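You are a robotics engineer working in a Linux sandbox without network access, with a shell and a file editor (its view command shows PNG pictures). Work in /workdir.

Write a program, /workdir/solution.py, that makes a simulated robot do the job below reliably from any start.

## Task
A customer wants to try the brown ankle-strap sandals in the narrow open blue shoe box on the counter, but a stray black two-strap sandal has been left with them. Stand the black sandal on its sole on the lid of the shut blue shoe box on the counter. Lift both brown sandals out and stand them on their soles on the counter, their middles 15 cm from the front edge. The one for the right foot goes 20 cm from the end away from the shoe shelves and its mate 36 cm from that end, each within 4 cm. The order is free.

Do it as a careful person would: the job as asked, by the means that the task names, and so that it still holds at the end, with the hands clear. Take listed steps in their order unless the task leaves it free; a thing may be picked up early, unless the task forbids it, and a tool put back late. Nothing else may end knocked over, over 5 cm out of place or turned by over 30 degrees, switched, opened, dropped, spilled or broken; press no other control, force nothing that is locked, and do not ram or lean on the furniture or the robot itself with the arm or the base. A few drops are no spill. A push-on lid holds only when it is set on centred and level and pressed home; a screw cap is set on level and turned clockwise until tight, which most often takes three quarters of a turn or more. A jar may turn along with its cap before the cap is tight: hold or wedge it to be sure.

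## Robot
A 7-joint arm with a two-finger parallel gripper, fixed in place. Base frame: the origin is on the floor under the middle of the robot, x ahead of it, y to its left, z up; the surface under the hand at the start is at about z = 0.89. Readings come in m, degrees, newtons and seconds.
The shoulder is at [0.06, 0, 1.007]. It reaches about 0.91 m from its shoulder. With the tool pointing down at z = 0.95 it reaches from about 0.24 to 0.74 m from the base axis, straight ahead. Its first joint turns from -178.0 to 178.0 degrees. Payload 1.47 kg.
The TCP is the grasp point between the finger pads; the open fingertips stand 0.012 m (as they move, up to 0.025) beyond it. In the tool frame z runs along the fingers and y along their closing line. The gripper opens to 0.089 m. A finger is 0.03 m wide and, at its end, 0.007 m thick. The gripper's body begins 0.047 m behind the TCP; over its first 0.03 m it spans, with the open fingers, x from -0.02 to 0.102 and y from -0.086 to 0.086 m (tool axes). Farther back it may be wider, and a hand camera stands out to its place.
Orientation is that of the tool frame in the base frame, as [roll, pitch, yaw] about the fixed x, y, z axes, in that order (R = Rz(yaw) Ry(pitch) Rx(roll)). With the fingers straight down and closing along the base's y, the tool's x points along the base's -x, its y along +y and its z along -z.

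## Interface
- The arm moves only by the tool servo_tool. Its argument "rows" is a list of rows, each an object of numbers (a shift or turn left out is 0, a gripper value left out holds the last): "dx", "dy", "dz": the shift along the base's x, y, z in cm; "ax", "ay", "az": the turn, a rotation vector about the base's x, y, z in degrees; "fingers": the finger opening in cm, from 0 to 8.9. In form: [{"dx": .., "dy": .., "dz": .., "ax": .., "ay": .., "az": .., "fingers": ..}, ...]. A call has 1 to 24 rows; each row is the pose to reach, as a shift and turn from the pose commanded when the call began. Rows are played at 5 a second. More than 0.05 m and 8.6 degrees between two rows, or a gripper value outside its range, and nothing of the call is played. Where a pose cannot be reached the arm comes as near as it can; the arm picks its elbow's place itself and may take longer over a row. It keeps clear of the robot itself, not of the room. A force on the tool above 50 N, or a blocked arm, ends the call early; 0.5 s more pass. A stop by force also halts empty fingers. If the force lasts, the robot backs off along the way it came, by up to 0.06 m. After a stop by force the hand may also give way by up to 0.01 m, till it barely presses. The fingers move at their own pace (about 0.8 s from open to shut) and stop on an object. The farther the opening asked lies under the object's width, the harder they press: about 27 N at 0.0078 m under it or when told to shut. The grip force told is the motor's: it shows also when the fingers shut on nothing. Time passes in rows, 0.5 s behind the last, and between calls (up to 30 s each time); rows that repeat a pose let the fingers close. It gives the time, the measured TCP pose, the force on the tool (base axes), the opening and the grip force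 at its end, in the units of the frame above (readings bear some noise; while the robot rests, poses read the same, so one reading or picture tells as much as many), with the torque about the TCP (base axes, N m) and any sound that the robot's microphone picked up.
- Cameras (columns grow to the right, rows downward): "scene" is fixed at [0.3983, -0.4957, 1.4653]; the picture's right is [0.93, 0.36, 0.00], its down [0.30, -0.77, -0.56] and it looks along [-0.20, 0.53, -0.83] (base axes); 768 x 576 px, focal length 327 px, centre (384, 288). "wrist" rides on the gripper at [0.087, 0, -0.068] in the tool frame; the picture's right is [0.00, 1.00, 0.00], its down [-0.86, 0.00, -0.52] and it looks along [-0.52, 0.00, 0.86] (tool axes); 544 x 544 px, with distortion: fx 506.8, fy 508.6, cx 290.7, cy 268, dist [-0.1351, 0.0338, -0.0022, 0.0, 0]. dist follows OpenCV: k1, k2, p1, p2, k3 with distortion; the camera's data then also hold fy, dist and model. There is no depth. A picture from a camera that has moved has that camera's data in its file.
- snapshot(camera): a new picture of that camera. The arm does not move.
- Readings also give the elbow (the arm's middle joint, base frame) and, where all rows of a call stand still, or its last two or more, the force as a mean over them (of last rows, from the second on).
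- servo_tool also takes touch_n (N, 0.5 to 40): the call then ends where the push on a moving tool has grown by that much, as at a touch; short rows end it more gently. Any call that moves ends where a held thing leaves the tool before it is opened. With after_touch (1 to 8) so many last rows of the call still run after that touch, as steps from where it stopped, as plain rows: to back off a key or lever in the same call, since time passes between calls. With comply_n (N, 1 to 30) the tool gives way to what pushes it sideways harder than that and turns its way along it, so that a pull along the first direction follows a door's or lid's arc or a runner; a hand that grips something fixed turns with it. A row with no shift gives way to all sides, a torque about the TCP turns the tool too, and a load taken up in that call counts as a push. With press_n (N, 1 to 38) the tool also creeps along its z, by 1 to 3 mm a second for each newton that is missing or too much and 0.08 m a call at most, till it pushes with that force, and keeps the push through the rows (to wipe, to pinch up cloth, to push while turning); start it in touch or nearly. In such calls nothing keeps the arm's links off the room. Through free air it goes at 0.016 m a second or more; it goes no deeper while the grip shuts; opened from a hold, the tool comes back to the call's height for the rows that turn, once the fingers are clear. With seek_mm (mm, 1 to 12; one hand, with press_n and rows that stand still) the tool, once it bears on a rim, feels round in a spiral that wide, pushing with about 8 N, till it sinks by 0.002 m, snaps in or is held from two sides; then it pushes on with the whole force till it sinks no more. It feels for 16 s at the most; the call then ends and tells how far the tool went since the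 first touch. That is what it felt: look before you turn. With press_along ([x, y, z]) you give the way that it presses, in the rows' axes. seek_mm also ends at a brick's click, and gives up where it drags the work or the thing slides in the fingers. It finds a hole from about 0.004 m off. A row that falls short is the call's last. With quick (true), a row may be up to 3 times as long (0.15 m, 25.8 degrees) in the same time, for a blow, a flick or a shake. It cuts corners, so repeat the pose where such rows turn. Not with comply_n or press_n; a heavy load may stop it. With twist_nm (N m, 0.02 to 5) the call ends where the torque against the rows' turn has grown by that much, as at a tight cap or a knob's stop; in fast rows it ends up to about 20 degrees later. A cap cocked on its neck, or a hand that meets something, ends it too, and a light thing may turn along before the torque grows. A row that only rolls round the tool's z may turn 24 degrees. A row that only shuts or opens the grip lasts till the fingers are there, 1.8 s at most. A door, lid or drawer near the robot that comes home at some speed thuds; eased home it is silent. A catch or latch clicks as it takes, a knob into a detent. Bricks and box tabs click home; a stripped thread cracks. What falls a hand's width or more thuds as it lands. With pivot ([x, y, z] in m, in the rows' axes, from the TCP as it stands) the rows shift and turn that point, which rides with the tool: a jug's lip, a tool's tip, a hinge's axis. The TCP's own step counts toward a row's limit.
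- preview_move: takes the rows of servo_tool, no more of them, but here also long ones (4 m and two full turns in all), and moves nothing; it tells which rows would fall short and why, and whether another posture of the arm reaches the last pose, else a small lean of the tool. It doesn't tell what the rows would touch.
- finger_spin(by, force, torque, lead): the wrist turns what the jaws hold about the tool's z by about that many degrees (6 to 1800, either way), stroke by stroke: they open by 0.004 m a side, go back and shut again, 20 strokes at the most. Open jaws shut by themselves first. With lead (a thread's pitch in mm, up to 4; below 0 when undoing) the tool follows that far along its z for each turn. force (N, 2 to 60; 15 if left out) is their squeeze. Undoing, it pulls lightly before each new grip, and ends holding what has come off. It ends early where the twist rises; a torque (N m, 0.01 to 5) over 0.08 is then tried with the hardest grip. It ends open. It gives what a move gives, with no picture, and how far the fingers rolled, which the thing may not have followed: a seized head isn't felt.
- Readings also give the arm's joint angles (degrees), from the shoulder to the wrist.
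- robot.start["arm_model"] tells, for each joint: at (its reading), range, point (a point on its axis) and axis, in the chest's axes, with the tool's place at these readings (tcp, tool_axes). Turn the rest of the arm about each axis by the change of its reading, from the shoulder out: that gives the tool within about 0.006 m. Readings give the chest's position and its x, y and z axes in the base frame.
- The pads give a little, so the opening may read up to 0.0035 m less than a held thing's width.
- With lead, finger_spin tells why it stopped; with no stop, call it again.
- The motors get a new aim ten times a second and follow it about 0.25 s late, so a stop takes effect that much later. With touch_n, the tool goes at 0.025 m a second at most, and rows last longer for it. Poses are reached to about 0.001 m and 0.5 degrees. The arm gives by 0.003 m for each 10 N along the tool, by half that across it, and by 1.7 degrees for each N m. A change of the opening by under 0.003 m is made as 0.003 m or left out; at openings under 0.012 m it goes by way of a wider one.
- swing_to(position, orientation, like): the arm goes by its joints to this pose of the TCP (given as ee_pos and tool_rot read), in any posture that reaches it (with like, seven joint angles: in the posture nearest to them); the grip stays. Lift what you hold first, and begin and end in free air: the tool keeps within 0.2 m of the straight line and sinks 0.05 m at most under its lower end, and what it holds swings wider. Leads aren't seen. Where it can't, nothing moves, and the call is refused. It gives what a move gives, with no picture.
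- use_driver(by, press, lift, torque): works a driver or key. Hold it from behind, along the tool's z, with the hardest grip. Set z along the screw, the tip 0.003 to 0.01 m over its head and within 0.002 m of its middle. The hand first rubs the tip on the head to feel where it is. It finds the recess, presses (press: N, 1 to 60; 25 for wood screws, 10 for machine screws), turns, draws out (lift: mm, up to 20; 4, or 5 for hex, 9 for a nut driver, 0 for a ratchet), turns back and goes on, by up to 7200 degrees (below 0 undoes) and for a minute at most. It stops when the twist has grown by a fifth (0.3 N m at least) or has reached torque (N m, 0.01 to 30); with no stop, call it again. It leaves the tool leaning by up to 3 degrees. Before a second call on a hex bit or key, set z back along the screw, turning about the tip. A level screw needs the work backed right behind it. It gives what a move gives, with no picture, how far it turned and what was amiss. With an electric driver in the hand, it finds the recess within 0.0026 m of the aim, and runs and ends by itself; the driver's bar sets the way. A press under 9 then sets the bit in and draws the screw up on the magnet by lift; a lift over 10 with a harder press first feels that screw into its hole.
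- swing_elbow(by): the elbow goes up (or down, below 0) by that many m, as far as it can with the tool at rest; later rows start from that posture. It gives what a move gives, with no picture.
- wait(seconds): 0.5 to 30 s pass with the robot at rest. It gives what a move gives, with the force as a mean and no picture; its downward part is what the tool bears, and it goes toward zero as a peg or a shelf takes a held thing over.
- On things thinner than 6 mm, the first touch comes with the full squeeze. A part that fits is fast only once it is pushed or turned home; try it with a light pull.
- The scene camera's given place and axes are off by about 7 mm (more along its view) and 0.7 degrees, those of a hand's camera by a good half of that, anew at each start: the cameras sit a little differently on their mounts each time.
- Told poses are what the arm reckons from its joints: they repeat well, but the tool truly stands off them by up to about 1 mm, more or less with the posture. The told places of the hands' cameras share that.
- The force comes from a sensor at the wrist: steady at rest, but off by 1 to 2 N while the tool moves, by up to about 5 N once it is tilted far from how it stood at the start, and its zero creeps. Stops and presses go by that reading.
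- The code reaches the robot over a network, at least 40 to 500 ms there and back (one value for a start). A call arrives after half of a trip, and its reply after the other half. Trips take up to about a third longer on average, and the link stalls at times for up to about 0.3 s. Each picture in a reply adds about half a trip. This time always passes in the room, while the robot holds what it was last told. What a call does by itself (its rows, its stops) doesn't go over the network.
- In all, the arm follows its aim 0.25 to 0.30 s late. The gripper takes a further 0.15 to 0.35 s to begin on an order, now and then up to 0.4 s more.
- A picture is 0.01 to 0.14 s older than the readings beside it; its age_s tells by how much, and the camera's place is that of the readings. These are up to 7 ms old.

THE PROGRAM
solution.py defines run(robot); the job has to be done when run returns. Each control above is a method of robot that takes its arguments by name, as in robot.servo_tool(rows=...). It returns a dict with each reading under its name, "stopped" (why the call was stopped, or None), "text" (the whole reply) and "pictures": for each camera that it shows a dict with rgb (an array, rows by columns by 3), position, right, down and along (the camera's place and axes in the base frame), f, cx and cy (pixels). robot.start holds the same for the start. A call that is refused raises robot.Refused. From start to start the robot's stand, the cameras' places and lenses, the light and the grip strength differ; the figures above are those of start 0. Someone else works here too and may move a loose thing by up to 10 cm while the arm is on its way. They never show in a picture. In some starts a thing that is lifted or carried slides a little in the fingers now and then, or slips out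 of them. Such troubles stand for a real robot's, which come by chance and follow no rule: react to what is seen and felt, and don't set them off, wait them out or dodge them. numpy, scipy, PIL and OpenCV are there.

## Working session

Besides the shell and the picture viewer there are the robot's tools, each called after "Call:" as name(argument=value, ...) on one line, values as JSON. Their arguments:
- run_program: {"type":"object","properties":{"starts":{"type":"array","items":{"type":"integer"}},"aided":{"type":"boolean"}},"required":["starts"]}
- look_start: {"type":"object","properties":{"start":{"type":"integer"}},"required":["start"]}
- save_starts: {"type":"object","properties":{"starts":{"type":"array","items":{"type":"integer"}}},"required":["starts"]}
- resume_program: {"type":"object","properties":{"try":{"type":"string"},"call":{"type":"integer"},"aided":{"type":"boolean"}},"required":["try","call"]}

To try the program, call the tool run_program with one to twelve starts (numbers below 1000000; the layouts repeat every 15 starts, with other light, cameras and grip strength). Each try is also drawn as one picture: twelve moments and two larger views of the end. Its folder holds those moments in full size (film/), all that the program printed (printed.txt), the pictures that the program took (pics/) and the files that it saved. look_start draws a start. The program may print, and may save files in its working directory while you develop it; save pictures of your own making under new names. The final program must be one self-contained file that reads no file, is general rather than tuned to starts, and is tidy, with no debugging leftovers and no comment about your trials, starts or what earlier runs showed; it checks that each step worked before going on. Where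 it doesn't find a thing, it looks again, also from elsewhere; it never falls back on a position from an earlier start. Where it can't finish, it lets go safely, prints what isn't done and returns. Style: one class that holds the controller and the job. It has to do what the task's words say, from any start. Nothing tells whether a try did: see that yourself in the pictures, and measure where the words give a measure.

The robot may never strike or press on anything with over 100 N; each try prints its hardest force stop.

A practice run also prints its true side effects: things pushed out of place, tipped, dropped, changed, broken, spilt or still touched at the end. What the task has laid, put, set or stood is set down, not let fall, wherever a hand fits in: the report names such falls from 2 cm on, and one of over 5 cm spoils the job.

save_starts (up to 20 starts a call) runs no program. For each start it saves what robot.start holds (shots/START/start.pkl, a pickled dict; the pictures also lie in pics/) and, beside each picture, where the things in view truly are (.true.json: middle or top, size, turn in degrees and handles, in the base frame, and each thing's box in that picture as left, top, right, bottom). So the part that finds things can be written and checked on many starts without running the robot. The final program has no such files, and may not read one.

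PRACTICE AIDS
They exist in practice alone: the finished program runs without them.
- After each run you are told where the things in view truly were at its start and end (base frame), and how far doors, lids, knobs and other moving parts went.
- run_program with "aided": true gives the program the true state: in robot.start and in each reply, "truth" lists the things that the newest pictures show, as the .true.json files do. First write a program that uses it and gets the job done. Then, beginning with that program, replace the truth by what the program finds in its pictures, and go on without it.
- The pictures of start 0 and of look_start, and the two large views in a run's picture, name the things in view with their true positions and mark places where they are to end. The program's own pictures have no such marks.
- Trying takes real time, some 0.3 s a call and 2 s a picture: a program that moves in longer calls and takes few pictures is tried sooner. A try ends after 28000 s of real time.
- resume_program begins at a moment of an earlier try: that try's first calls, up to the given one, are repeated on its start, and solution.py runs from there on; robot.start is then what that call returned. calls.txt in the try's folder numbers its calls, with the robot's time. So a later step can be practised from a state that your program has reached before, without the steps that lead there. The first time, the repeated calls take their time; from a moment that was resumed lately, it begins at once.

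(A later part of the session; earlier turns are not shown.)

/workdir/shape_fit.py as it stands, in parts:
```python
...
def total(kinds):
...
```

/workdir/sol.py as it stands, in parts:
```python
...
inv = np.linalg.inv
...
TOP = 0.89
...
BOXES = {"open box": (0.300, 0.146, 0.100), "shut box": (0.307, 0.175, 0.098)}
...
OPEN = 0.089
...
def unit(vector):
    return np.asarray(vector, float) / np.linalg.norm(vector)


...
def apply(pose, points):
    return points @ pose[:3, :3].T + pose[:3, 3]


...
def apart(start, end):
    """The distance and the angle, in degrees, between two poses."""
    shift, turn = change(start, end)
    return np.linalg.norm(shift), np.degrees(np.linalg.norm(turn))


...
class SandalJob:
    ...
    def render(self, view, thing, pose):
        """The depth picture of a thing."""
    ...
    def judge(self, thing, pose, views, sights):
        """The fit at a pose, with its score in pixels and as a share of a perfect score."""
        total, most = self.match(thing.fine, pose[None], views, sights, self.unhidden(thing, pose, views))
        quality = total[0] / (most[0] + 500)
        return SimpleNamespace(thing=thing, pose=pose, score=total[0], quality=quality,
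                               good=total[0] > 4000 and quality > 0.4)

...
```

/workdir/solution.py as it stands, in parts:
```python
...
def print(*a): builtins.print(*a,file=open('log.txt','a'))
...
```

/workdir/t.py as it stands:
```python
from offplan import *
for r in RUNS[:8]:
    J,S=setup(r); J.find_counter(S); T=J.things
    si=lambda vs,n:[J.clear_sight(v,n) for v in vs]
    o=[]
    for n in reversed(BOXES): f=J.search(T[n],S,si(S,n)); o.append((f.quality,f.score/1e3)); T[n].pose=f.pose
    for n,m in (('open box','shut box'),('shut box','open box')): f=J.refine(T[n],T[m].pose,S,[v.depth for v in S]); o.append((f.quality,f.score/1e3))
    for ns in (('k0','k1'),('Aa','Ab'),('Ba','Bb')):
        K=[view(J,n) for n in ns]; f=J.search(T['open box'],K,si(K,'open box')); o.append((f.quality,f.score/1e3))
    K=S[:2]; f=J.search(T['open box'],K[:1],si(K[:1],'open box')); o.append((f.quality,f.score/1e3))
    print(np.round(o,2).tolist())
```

```bash
cd /workdir && sed -i '/K=S\[:2\]/d' t.py && export OMP_NUM_THREADS=1 OPENBLAS_NUM_THREADS=1; time python t.py; grep -n "def \|^class" sol.py | awk -F: '{print $1": "$2}' | tr '\n' ' ' | cut -c1-3000
```

```text
[[0.81, 76.56], [0.42, 19.6], [-0.28, -11.64], [-0.32, -33.56], [0.45, 40.73], [0.62, 76.05], [0.66, 80.98]]
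[[0.79, 66.52], [0.4, 16.68], [-0.14, -5.61], [-0.33, -29.28], [0.46, 40.97], [0.63, 76.17], [0.7, 83.56]]
[[0.83, 88.35], [0.39, 18.82], [-0.42, -19.73], [-0.36, -37.62], [0.45, 41.14], [0.64, 78.39], [0.66, 82.23]]
[[0.83, 81.66], [0.4, 19.01], [-0.27, -11.83], [-0.28, -29.1], [0.44, 41.81], [0.61, 79.07], [0.7, 91.21]]
[[0.83, 67.75], [0.46, 20.09], [-0.02, -0.96], [-0.32, -29.67], [0.49, 44.34], [0.68, 82.33], [0.7, 86.43]]
[[0.85, 90.83], [0.41, 20.23], [-0.38, -17.98], [-0.34, -37.25], [0.47, 44.4], [0.64, 81.8], [0.67, 86.08]]
[[0.78, 74.89], [0.42, 19.32], [-0.32, -13.99], [-0.33, -33.82], [0.46, 42.87], [0.63, 79.26], [0.68, 86.52]]
[[0.79, 66.03], [0.39, 16.68], [-0.12, -4.6], [-0.35, -32.03], [0.45, 39.59], [0.62, 74.42], [0.64, 77.14]]
101: def unit(vector) 105: def outward(point) 110: def frame(origin=(0, 0, 0), turn=(0, 0, 0)) 120: def aimed(origin, z, y) 126: def apply(pose, points) 130: def change(start, end) 135: def apart(start, end) 141: def near(start, end, distance, degrees) 145: def between(start, end, step, degrees) 153: def raised(pose, height) 157: class SandalJob 158:     def __init__(self, robot) 180:     def read_arm(start) 192:     def mesh(patches, side=1) 206:     def sheet(first, last, step) 211:     def box_patches(self, name, step) 227:     def sandal_patches(self, kind, step) 260:     def new_box(self, name) 265:     def new_sandal(self, name, kind, side) 277:     def fingertip(opening) 281:     def fingers(self, opening) 292:     def tool(self) 297:     def camera_of(picture) 300:     def snapshot(self) 319:     def project(view, points) 326:     def sample(image, pixels) 331:     def maximise(self, score, spread, rounds, count) 342:     def calibrate(self, views) 358:             def score(trials) 371:     def tones(self, rgb) 375:     def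 measure_wood(self, views) 384:     def scores(self, view) 397:     def render(self, view, thing, pose) 408:     def known(self, but=None) 411:     def clear_sight(self, view, name) 421:     def match(self, mesh, poses, views, sights, shown=None) 442:     def unhidden(self, thing, pose, views) 451:     def judge(self, thing, pose, views, sights) 458:     def improve(self, thing, mesh, pose, views, sights, size) 466:         def moved(trials) 472:     def refine(self, thing, pose, views, sights) 480:     def guesses(self, thing, view, sight, count) 504:     def search(self, thing, views, sights) 521:     def recognise(self, name, views) 540:     def top_view(self, views, sights, part) 551:     def without_specks(mask) 554:     def find_counter(self, views) 584:     def on_counter(self, points, margin) 588:     def note_clutter(self, views) 596:     def move(self, poses, opening=None, **options) 610:     def move_by_way_of(self, corners, step=0.04, **options) 616:     def feel_toward(self, pose) 620:     def set_fingers(self, opening) 623:     def rise(self) 630:     def swing(self, pose, joints) 641:     def solve(self, pose, joints) 663:     def can_follow(self, poses, joints) 671:     def posture(self, poses) 682:     def look(self, target, along, distance) 689:     def sweep(self, azimuths) 698:     def look_round(self, pose) 707:     def survey(self) 720:     def locate(self, name) 741:     def still_there(self, sandal) 751:     def distance(blocks, pose, points) 758:     def clearance(self, blocks, pose, points, level=TOP) 763:     def room(self, pose, opening, points, level=TOP) 768:     def obstacles(self, *but) 771:     def grasps(self, sandal) 777:         def add(cost, tip, approach, closing, width, opening) 799:     def free_grasps(self, sandal) 816:     def goal(self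, name) 822:     def in_the_way(self, name, pose) 826:     def spots(self, sandal, final) 845:     def route(self, sandal, hold, start, end) 860
real	0m29.802s
user	0m32.594s
sys	0m1.637s
```

```bash
cd /workdir && python - <<'E'
s=open('sol.py').read()
s=s.replace('good=total[0] > 4000 and quality > 0.4)','good=total[0] > 4000 and quality > (0.25 if thing.kind == "box" else 0.4))')
open('sol.py','w').write(s)
E
export OMP_NUM_THREADS=1 OPENBLAS_NUM_THREADS=1; time python offplan.py
cat > tail.py <<'E'


# ======== dev logging only ========
import time, pickle, builtins, traceback
np.set_printoptions(precision=1, suppress=True, linewidth=200)
def log(*a): builtins.print(*a, file=open('log.txt', 'a'))
_U = unit([1, 1, 0]); _V = unit([1, -1, 0])
class Dev(SandalJob):
    truth = None; nv = 0; nc = 0; keep = False
    def uvh(s, p):
        l = apply(inv(s.counter), p); return np.array([l[0] * s.inward, l[1], l[2]]) * 1e3
    def say(s, th, pose=None):
        pose = th.pose if pose is None else pose
        if pose is None: return 'None'
        c = apply(pose, Z * (.026 if th.kind != 'box' else .05)); yaw = np.degrees(np.arctan2(pose[1, 0], pose[0, 0])); tilt = np.degrees(np.arccos(min(1, pose[2, 2])))
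        out = '%s y%.0f t%.0f' % (s.uvh(c), yaw, tilt)
        key = {'open box': 'harbour', 'shut box': 'lid', 'black': 'black two'}.get(th.name, 'walnut ankle')
        T = [t for t in s.truth or [] if key in t['name'] and 'centre' in t]
        if T:
            t = min(T, key=lambda t: np.linalg.norm(c - t['centre'])); d = (c - t['centre']) * 1e3; m = 90 if th.kind == 'box' else 360
            out += ' ERR %s' % np.array([d @ _U, d @ _V, d[2] * (th.kind != 'box'), (yaw - t['yaw'] + m / 2) % m - m / 2, tilt - t.get('tilt', 0)])
        return out
    def snapshot(s):
        real = s.robot
        class P:
            def snapshot(_, camera):
                r = real.snapshot(camera=camera); s.truth = r.get('truth'); s.pic = r['pictures'][camera]; return r
        s.robot = P()
        try: v = super().snapshot()
        finally: s.robot = real
        s.nv += 1; v.n = s.nv; return v
    def draw(s, tag, views, things):
        ims = []
        for v in views:
            im = (255 * (v.rgb[..., ::-1].clip(0, 255) / 255) ** .7).astype(np.uint8).copy()
            for th, pose in things:
                if pose is None: continue
                d = s.render(v, th, pose); e = cv2.morphologyEx(np.minimum(d, 2), cv2.MORPH_GRADIENT, np.ones((2, 2))) > .012
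                im[e] = {'left': (0, 255, 0), 'right': (255, 0, 255), 'black': (0, 255, 255)}.get(th.name, (255, 255, 0))
            ims.append(im)
        s.nc += 1; cv2.imwrite('d%02d_%s.jpg' % (s.nc, tag.replace(' ', '')), np.hstack(ims))
    def search(s, thing, views, sights):
        f = super().search(thing, views, sights); s.lastfit = f; return f
    def recognise(s, name, views):
        t = time.time(); ok = super().recognise(name, views); f = s.lastfit
        log('  rec', name, ok, len(views), None if f is None else 'q%.2f s%.0f' % (f.quality, f.score / 1e3), s.say(s.things[name]), '%.1fs' % (time.time() - t))
        if name not in BOXES or not ok: s.draw('rec' + name, views, [(s.things[name], s.things[name].pose if ok else f and f.pose)])
        return ok
    def find_counter(s, views):
        ok = super().find_counter(views); log('counter', ok, len(views), ok and s.counter[:2, 3] * 1e3, ok and np.degrees(np.arctan2(s.counter[1, 1], s.counter[0, 1])), 'wood', s.wood, 'mount', s.mount_error[:3, 3] * 1e3); return ok
    def locate(s, name):
        log('LOCATE', name, 't', s.state['t']); return super().locate(name)
    def look(s, *a):
        v = super().look(*a)
        if v is None: log('  no view', a)
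        return v
    def swing(s, pose, joints):
        ok = super().swing(pose, joints)
        if not ok: log('  SWING FAILED', pose[:3, 3] * 1e3, np.degrees(joints))
        return ok
    def move(s, poses, opening=None, **o):
        ok = super().move(poses, opening, **o); s.truth = s.state.get('truth') or s.truth
        if not ok: log('  stop', (s.state['stopped'] or '')[:90], 'short', np.array(apart(s.tool, poses[-1])) * (1e3, 1), 'F', s.state['ft_force'], [l[:150] for l in s.state['text'].split('\n') if 'reach' in l])
        return ok
    def plan(s, sandal, grasps, to_goal=True):
        t = time.time(); p = super().plan(sandal, grasps, to_goal)
        if p is None: log('  NO PLAN', len(grasps)); return p
        g = p.grasp; rest = p.end @ inv(g.pose)
        log('  plan', len(grasps), 'cost %.2f w%.0f' % (g.cost, g.width * 1e3), 'z', g.pose[:3, 2] * 10, 'x', g.pose[:3, 0] * 10, 'rest', SandalJob.__name__[:0] + s.say(sandal, rest).split('ERR')[0], 'h', [int((q[2, 3] - TOP) * 1e3) for q in p.way[::3]], '%.1fs' % (time.time() - t))
        return p
    def judge(s, *a):
        f = super().judge(*a); s.fits.append((f, a[2])); del s.fits[:-3]; return f
    fits = []
    def still_there(s, sandal):
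        ok = super().still_there(sandal); (a, v), (b, _) = s.fits[-2:]
        log('  there', ok, 'q %.2f %.2f ratio %.2f' % (a.quality, b.quality, a.score / max(b.score, 1)), np.array(apart(a.pose, b.pose)) * (1e3, 1)); s.draw('there', v, [(sandal, a.pose)]); return ok
    def set_fingers(s, o):
        super().set_fingers(o)
        if o < OPEN: log('  fingers', o, s.state['grip_width'], s.state['finger_force'], s.state['ft_force'])
    def watch(s):
        th = s.held; v = super().watch()
        if not v: log('  LOST', s.state['grip_width']); return v
        (a, _), (b, _) = s.fits[-2:]
        log('  watch w%.1f q %.2f %.2f' % (s.state['grip_width'] * 1e3, a.quality, b.quality), 'SLID' if th.pose is b.pose else '', np.array(apart(a.pose, b.pose)) * (1e3, 1), 'old', s.say(th, a.pose).split('ERR')[-1], 'new', s.say(th, b.pose)); s.draw('watch', [v], [(th, th.pose)]); return v
    def lid_below(s, v):
        ok = super().lid_below(v); f = s.fits[-1][0]; log('  lid', ok, '%.2f %.0f' % (f.quality, f.score / 1e3)); return ok
    def let_go(s):
        log('  LET GO'); super().let_go()
def run(robot):
    t = time.time(); J = Dev(robot)
    try: J.run()
    except Exception: log(traceback.format_exc()); print('EXC', traceback.format_exc()[-600:])
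    log('END t', J.state['t'], 'real %.0f cpu %.0f' % (time.time() - t, time.process_time()), 'pics', J.nv)
E
cat sol.py tail.py > solution.py
```

```text
[True, True]
1589
17 False black cost 0.01 w 0.061 zS [-0.17  0.   -0.98] xW [0.7  0.7  0.16] zW [ 0.12  0.11 -0.99] room 8.6 rest [ 0.  0. -0.] yaw 0 tilt 0 q [-36.  11.  -3.  77.  10.  90. -84.] h [153, 152, 152, 151, 151, 151, 150, 150] t 0.6
8 False left cost 0.21 w 0.034 zS [ 0.08 -0.95 -0.31] xW [ 0.64  0.71 -0.28] zW [-0.33 -0.07 -0.94] room 4.6 rest [ 7. -0.  4.] yaw 0 tilt 5 q [-26.  21.   2.  62. -13. 113. -74.] h [210, 213, 208, 197, 173, 104, 104, 101, 89] t 0.2
9 False right cost 0.21 w 0.034 zS [ 0.08  0.95 -0.31] xW [-0.72 -0.64 -0.28] zW [ 0.07  0.34 -0.94] room 4.6 rest [-0.  0. 11.] yaw 0 tilt 15 q [-35.  13.  -7.  74.  19. 102.  98.] h [210, 210, 210, 214, 185, 157, 157, 157, 156, 128, 93, 86, 84] t 0.2
[True, True]
1032
17 False black cost 0.06 w 0.061 zS [-0.34  0.   -0.94] xW [0.67 0.66 0.34] zW [ 0.23  0.25 -0.94] room 8.7 rest [-0.  0. -0.] yaw 180 tilt 0 q [-39.  25.  -3.  60.  21.  94. -85.] h [154, 154, 153, 153, 153, 152, 151, 151] t 0.7
8 False left NO PLAN 13.83664870262146
8 False right cost 0.22 w 0.034 zS [ 0.08  0.95 -0.31] xW [-0.72 -0.63 -0.29] zW [ 0.08  0.34 -0.94] room 4.6 rest [ 0. -0.  4.] yaw 0 tilt 5 q [-33.  28.  -5.  53.  22. 107. 104.] h [210, 210, 210, 215, 184, 131, 131, 127, 107, 95, 84, 76, 75] t 0.2
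[True, True]
2065
17 False black cost 0.00 w 0.061 zS [ 0.  0. -1.] xW [ 0.7   0.71 -0.02] zW [-0.04  0.01 -1.  ] room 8.6 rest [-0.  0. -0.] yaw 0 tilt 0 q [-30.   6.  -1.  83.  -1.  93. -76.] h [152, 151, 150, 150, 150, 149, 148, 147, 147] t 0.4
8 False left cost 0.21 w 0.034 zS [ 0.08 -0.95 -0.31] xW [ 0.64  0.71 -0.29] zW [-0.34 -0.07 -0.94] room 4.6 rest [7. 0. 4.] yaw 0 tilt 5 q [-25.  10.   2.  77. -12. 109. -71.] h [210, 213, 208, 197, 173, 108, 102, 97, 89] t 0.2
8 False right cost 0.21 w 0.034 zS [ 0.08  0.95 -0.31] xW [-0.72 -0.64 -0.28] zW [ 0.07  0.33 -0.94] room 4.6 rest [ 0.  0. 11.] yaw 0 tilt 15 q [-33.   1.  -7.  89.  18.  98.  99.] h [210, 210, 210, 214, 184, 157, 157, 157, 156, 128, 93, 87, 87] t 0.2
real	0m31.138s
user	0m32.668s
sys	0m1.093s
```

Call:
run_program(starts=[0,1,2], aided=true)

```text
start 0: the program ran to its end; ended at 215 s after 118 calls; force stops 0; side effects: none; picture: runs/008_start0/film.png
truly, at the start (base frame, m): black two-strap sandal middle [0.474, -0.247, 1.016], turned -135.0 degrees; 168 by 300 mm shoe box lid middle [0.643, -0.078, 0.974], turned -135.0 degrees; walnut ankle-strap sandal middle [0.445, -0.277, 0.931], turned 135.0 degrees; stock counter top [0.898, -0.106, 0.89], turned -135.0 degrees; walnut ankle-strap sandal middle [0.504, -0.219, 0.931], turned 135.0 degrees; harbour sandal box middle [0.474, -0.247, 0.94], turned -135.0 degrees; crepe suede brush middle [0.421, -0.498, 0.905], turned -51.0 degrees; foam applicator middle [0.484, -0.435, 0.903]
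truly, at the end (base frame, m): black two-strap sandal middle [0.636, -0.072, 1.014], turned -45.0 degrees; 168 by 300 mm shoe box lid middle [0.643, -0.078, 0.974], turned -135.0 degrees; walnut ankle-strap sandal middle [0.275, -0.376, 0.916], turned 135.0 degrees; stock counter top [0.898, -0.106, 0.89], turned -135.0 degrees; walnut ankle-strap sandal middle [0.159, -0.493, 0.916], turned 150.0 degrees; harbour sandal box middle [0.474, -0.246, 0.94], turned -134.0 degrees; foam applicator middle [0.484, -0.435, 0.903]; crepe suede brush middle [0.421, -0.498, 0.905], turned -51.0 degrees; old sale sticker middle [0.543, -0.025, 0.988], turned -125.0 degrees; new hold card middle [0.364, -0.59, 0.89], turned -131.0 degrees; fern sandal box middle [0.643, -0.078, 0.938], turned -135.0 degrees
truly, parts that move: printer power switch turns from -12 (shut) to 12 (open) degrees: 12 at the start, 12 to 12 on the way, 12 at the end; print key slides from 0 (shut) to 3 (open) mm: -0 at the start, -0 to -0 on the way, -0 at the end
Done: the black sandal on the lid of the shut box
Done: the left brown sandal on the counter
Done: the right brown sandal on the counter

start 1: the program ran to its end; ended at 260 s after 141 calls; force stops 0; side effects: none; picture: runs/008_start1/film.png
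truly, at the start (base frame, m): black two-strap sandal middle [0.51, -0.283, 1.016], turned -135.0 degrees; 168 by 300 mm shoe box lid middle [0.679, -0.113, 0.974], turned -135.0 degrees; walnut ankle-strap sandal middle [0.48, -0.313, 0.931], turned 135.0 degrees; stock counter top [0.933, -0.141, 0.89], turned -135.0 degrees; walnut ankle-strap sandal middle [0.539, -0.254, 0.931], turned 135.0 degrees
truly, at the end (base frame, m): black two-strap sandal middle [0.682, -0.113, 1.014], turned 135.0 degrees; 168 by 300 mm shoe box lid middle [0.679, -0.113, 0.974], turned -135.0 degrees; walnut ankle-strap sandal middle [0.306, -0.418, 0.916], turned 136.0 degrees; stock counter top [0.933, -0.141, 0.89], turned -135.0 degrees; walnut ankle-strap sandal middle [0.2, -0.533, 0.916], turned 135.0 degrees; harbour sandal box middle [0.51, -0.284, 0.94], turned -135.0 degrees; foam applicator middle [0.52, -0.47, 0.903]; crepe suede brush middle [0.456, -0.534, 0.905], turned -51.0 degrees; old sale sticker middle [0.578, -0.06, 0.988], turned -125.0 degrees; new hold card middle [0.4, -0.626, 0.89], turned -131.0 degrees; VOID stamp middle [0.587, -0.587, 0.929], turned -130.0 degrees; HELD stamp middle [0.654, -0.527, 0.926], turned -143.0 degrees; fern sandal box middle [0.679, -0.113, 0.938], turned -135.0 degrees
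truly, parts that move: printer power switch turns from -12 (shut) to 12 (open) degrees: 12 at the start, 12 to 12 on the way, 12 at the end; print key slides from 0 (shut) to 3 (open) mm: -0 at the start, -0 to -0 on the way, -0 at the end; markdown dial turns from -45 (shut) to 45 (open) degrees: -45 at the start, -45 to -45 on the way, -45 at the end; clear key slides from 0 (shut) to 3 (open) mm: -0 at the start, -0 to -0 on the way, -0 at the end; scanner trigger slides from 0 (shut) to 5 (open) mm: -0 at the start, -0 to -0 on the way, -0 at the end
Done: the black sandal on the lid of the shut box
Done: the left brown sandal on the counter
Done: the right brown sandal on the counter

start 2: the program ran to its end; ended at 170 s after 103 calls; force stops 0; side effects: none; picture: runs/008_start2/film.png
truly, at the start (base frame, m): black two-strap sandal middle [0.58, -0.283, 1.016], turned -135.0 degrees; 168 by 300 mm shoe box lid middle [0.75, -0.113, 0.974], turned -135.0 degrees; walnut ankle-strap sandal middle [0.551, -0.313, 0.931], turned 135.0 degrees; stock counter top [1.004, -0.141, 0.89], turned -135.0 degrees; walnut ankle-strap sandal middle [0.61, -0.254, 0.931], turned 135.0 degrees; harbour sandal box middle [0.58, -0.283, 0.94], turned -135.0 degrees; foam applicator middle [0.591, -0.47, 0.903]; crepe suede brush middle [0.527, -0.534, 0.905], turned -51.0 degrees; old sale sticker middle [0.649, -0.06, 0.988], turned -125.0 degrees
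truly, at the end (base frame, m): black two-strap sandal middle [0.752, -0.11, 1.014], turned 135.0 degrees; 168 by 300 mm shoe box lid middle [0.75, -0.113, 0.974], turned -135.0 degrees; walnut ankle-strap sandal middle [0.551, -0.313, 0.931], turned 135.0 degrees; stock counter top [1.004, -0.141, 0.89], turned -135.0 degrees; walnut ankle-strap sandal middle [0.272, -0.531, 0.916], turned 136.0 degrees; old sale sticker middle [0.649, -0.06, 0.988], turned -125.0 degrees; harbour sandal box middle [0.58, -0.283, 0.94], turned -135.0 degrees; fern sandal box middle [0.75, -0.113, 0.938], turned -135.0 degrees; foam applicator middle [0.591, -0.47, 0.903]; barcode scanner middle [0.822, -0.496, 0.972], turned -135.0 degrees; crepe suede brush middle [0.527, -0.534, 0.905], turned -51.0 degrees; HELD stamp middle [0.725, -0.527, 0.926], turned -143.0 degrees
truly, parts that move: top care unit drawer slides from 0 (shut) to 465 (open) mm: 0 at the start, 0 to 0 on the way, 0 at the end; print key slides from 0 (shut) to 3 (open) mm: -0 at the start, -0 to -0 on the way, -0 at the end; printer power switch turns from -12 (shut) to 12 (open) degrees: 12 at the start, 12 to 12 on the way, 12 at the end; markdown dial turns from -45 (shut) to 45 (open) degrees: -45 at the start, -45 to -45 on the way, -45 at the end; clear key slides from 0 (shut) to 3 (open) mm: -0 at the start, -0 to -0 on the way, -0 at the end; printer lid turns from 0 (shut) to 100 (open) degrees: -0 at the start, -0 to -0 on the way, -0 at the end; scanner trigger slides from 0 (shut) to 5 (open) mm: -0 at the start, -0 to -0 on the way, -0 at the end; second care unit drawer slides from 0 (shut) to 465 (open) mm: 0 at the start, 0 to 0 on the way, 0 at the end
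Done: the black sandal on the lid of the shut box
Not done: the left brown sandal on the counter
Done: the right brown sandal on the counter
```

```bash
cd /workdir; ls; cat runs/008_start2/log.txt | cut -c1-220 | head -150
```

```text
base.py
cal.pkl
dev_cal.py
dev_cal2.py
dev_col.py
dev_gmm.py
dev_lab.py
dev_shape.py
e1.py
e2.py
e3.py
e4.py
e5.py
gmm.pkl
k1.py
labels.pkl
mont.py
off.py
offplan.py
pics
runs
samples.pkl
shape_fit.py
shots
sol.py
solution.py
src
start0
t.py
tail.py
v
viz.py
counter True 6 [  23.5 -567.3] -44.50000000000002 wood [185.4 145.6 105.9] mount [ -2.4  -0.7 -12.5]
  rec shut box True 6 q0.75 s62 [834.  203.9  50. ] y-45 t0 ERR [ 0.9  4.2 -0.  -0.1  0. ] 0.6s
  rec open box True 6 q0.34 s14 [596.8 195.2  50. ] y135 t0 0.8s
LOCATE black t 12.9
  rec open box True 3 q0.53 s100 [594.8 195.4  50. ] y-45 t0 ERR [ 1.9 -2.3  0.  -0.   0. ] 0.9s
  rec black True 3 q0.75 s75 [595.3 197.1 128.3] y-135 t1 ERR [ 2.5 -0.5  2.3  0.2  1.1] 1.1s
LOCATE shut box t 21.8
  no view (array([ 0.8, -0.1,  0.9]), array([-0.4, -0.4, -1. ]), 0.36)
  rec shut box True 3 q0.86 s336 [835.9 196.6  50. ] y-45 t0 ERR [ 2.6 -3.1 -0.   0.1  0. ] 1.0s
  plan 17 cost 0.06 w61 z [-3.4  0.  -9.4] x [-9.4  0.   3.4] rest [835.9 196.6 124. ] y135 t0  h [154, 154, 151] 0.8s
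  there True q 0.77 0.81 ratio 0.90 [6.6 1.3]
  there True q 0.79 0.80 ratio 0.93 [6.4 2.2]
  fingers 0 0.0592 24.6 [0.1, 0.0, 2.5]
  watch w59.2 q 0.58 0.77 SLID [7.8 7.1] old  [ 1.7 -1.7  3.8  0.3  0.9] new [593.6 200.7 144.8] y-135 t7 ERR [-0.6  1.6 -1.2  0.3  6.8]
  plan 1 cost 0.06 w61 z [-4.5  0.2 -8.9] x [-8.9 -0.1  4.5] rest [835.9 196.6 124. ] y135 t0  h [169, 165, 160] 0.1s
  watch w59.2 q 0.65 0.71 SLID [3.  1.9] old  [-1.  -0.2 -2.  -0.1 -6.8] new [835.3 195.1 152.4] y136 t1 ERR [-1.5 -1.1  0.4  1.2 -5.6]
  lid True 0.98 92
  stop stopped in row 8: the force on the tool changed by as much as was asked; the commanded pos short [20.2  0.2] F [0.4, 0.3, 0.2] []
  watch w59.2 q 0.55 0.70 SLID [2.6 7.1] old  [-2.  -2.8  2.6  1.2  0.3] new [835.7 199.  124.1] y136 t8 ERR [-1.  -0.   0.1  1.   6.9]
LOCATE black t 52.1
  no view (array([ 0.7, -0.1,  1. ]), array([-0.3, -0.4, -1. ]), 0.36)
  rec shut box True 3 q0.81 s145 [835.4 196.9  50. ] y-45 t0 ERR [ 2.1 -2.8 -0.  -0.2  0. ] 0.8s
  rec black True 3 q0.66 s41 [838.  198.4 126.5] y135 t2 ERR [ 1.2 -0.6  2.5  0.2  1.8] 1.2s
LOCATE left t 59.0
  rec open box True 3 q0.61 s116 [595.6 195.9  50. ] y135 t0 ERR [ 2.8 -1.7 -0.   0.   0. ] 0.9s
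  rec left True 3 q0.75 s25 [554.5 193.9  42.6] y135 t89 ERR [ 3.4 -4.1  1.6 -0.4  0.8] 1.1s
  rec right True 3 q0.69 s23 [637.3 195.1  43.2] y135 t89 ERR [ 2.7 -3.6  2.2  0.3  0.8] 1.2s
  NO PLAN 8
LOCATE right t 66.9
  rec open box True 3 q0.78 s77 [595.2 195.5  50. ] y135 t0 ERR [ 2.4 -2.2 -0.  -0.4  0. ] 1.3s
  rec right True 3 q0.69 s15 [637.  194.5  44.4] y135 t90 ERR [ 2.4 -4.2  3.4  0.1  1.5] 1.5s
  plan 8 cost 0.21 w34 z [ 0.8  9.5 -3.1] x [0.2 3.1 9.5] rest [197.7 150.   29.5] y136 t5  h [208, 214, 128, 92, 66] 0.1s
  there True q 0.78 0.88 ratio 0.90 [3.3 2. ]
  there True q 0.75 0.86 ratio 0.84 [3.  2.7]
  fingers 0 0.032 25.8 [-0.5, -0.2, 0.3]
  watch w32.0 q 0.73 0.83 SLID [8.2 4.8] old  [ 2.9 -2.3  3.1  0.9  1.7] new [642.2 194.7 161. ] y134 t85 ERR [ 8.3 -1.9 -1.   0.  -3.1]
  plan 1 cost 0.21 w34 z [ 0.8  9.2 -3.8] x [0.1 3.8 9.2] rest [200. 150.  26.] y136 t0  h [214, 214, 134, 112, 79] 0.1s
  watch w32.0 q 0.84 0.85  [1.6 3.1] old  [-0.2 -1.2 -8.  -0.2 -2.7] new [200.8 149.7  49.9] y136 t3 ERR [ 0.1 -1.4 -9.1  0.2 -0.1]
  stop stopped in row 10: the force on the tool changed by as much as was asked; the commanded po short [11.8  0.4] F [-0.1, -0.5, -0.9] []
  watch w32.0 q 0.84 0.86  [1.7 1.6] old  [-0.2 -1.7 -8.2 -0.2  0.2] new [199.9 150.9  18.9] y136 t2 ERR [-0.8 -1.6 -7.1  0.4  1.6]
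  fingers 0.065 0.0643 0.1 [-0.1, -0.9, 1.0]
LOCATE right t 117.4
  rec right True 3 q0.75 s52 [203.8 150.8  27.5] y136 t1 ERR [ 3.8 -1.   1.5 -0.3  1.3] 2.0s
LOCATE left t 127.4
  rec open box True 3 q0.81 s91 [596.5 195.2  50. ] y-45 t0 ERR [ 3.7 -2.4 -0.  -0.2  0. ] 1.1s
  rec left True 3 q0.71 s16 [554.9 194.4  42.9] y134 t88 ERR [ 3.8 -3.6  1.9 -0.7  0.1] 1.2s
  NO PLAN 8
LOCATE black t 135.3
  no view (array([ 0.8, -0.1,  1. ]), array([-0.4, -0.4, -1. ]), 0.36)
  rec shut box True 3 q0.82 s145 [835.7 196.2  50. ] y-45 t0 ERR [ 2.4 -3.5 -0.  -0.   0. ] 0.7s
  rec black True 3 q0.66 s40 [837.4 198.1 126.4] y135 t3 ERR [ 0.6 -0.9  2.4  0.3  2.6] 1.3s
LOCATE left t 148.0
  rec open box True 3 q0.82 s91 [596.5 195.   50. ] y-45 t0 ERR [ 3.6 -2.6  0.  -0.3  0. ] 1.1s
  rec left True 3 q0.71 s16 [554.9 194.   42.8] y134 t88 ERR [ 3.8 -4.   1.8 -0.6  0.3] 1.5s
  NO PLAN 8
LOCATE left t 156.5
  rec open box True 3 q0.81 s91 [596.5 195.3  50. ] y135 t0 ERR [ 3.7 -2.3  0.  -0.2  0. ] 0.9s
  rec left True 3 q0.71 s16 [554.8 194.4  42.9] y134 t88 ERR [ 3.7 -3.6  1.9 -0.7  0.3] 1.1s
END t 170.2 real 234 cpu 56 pics 46
```

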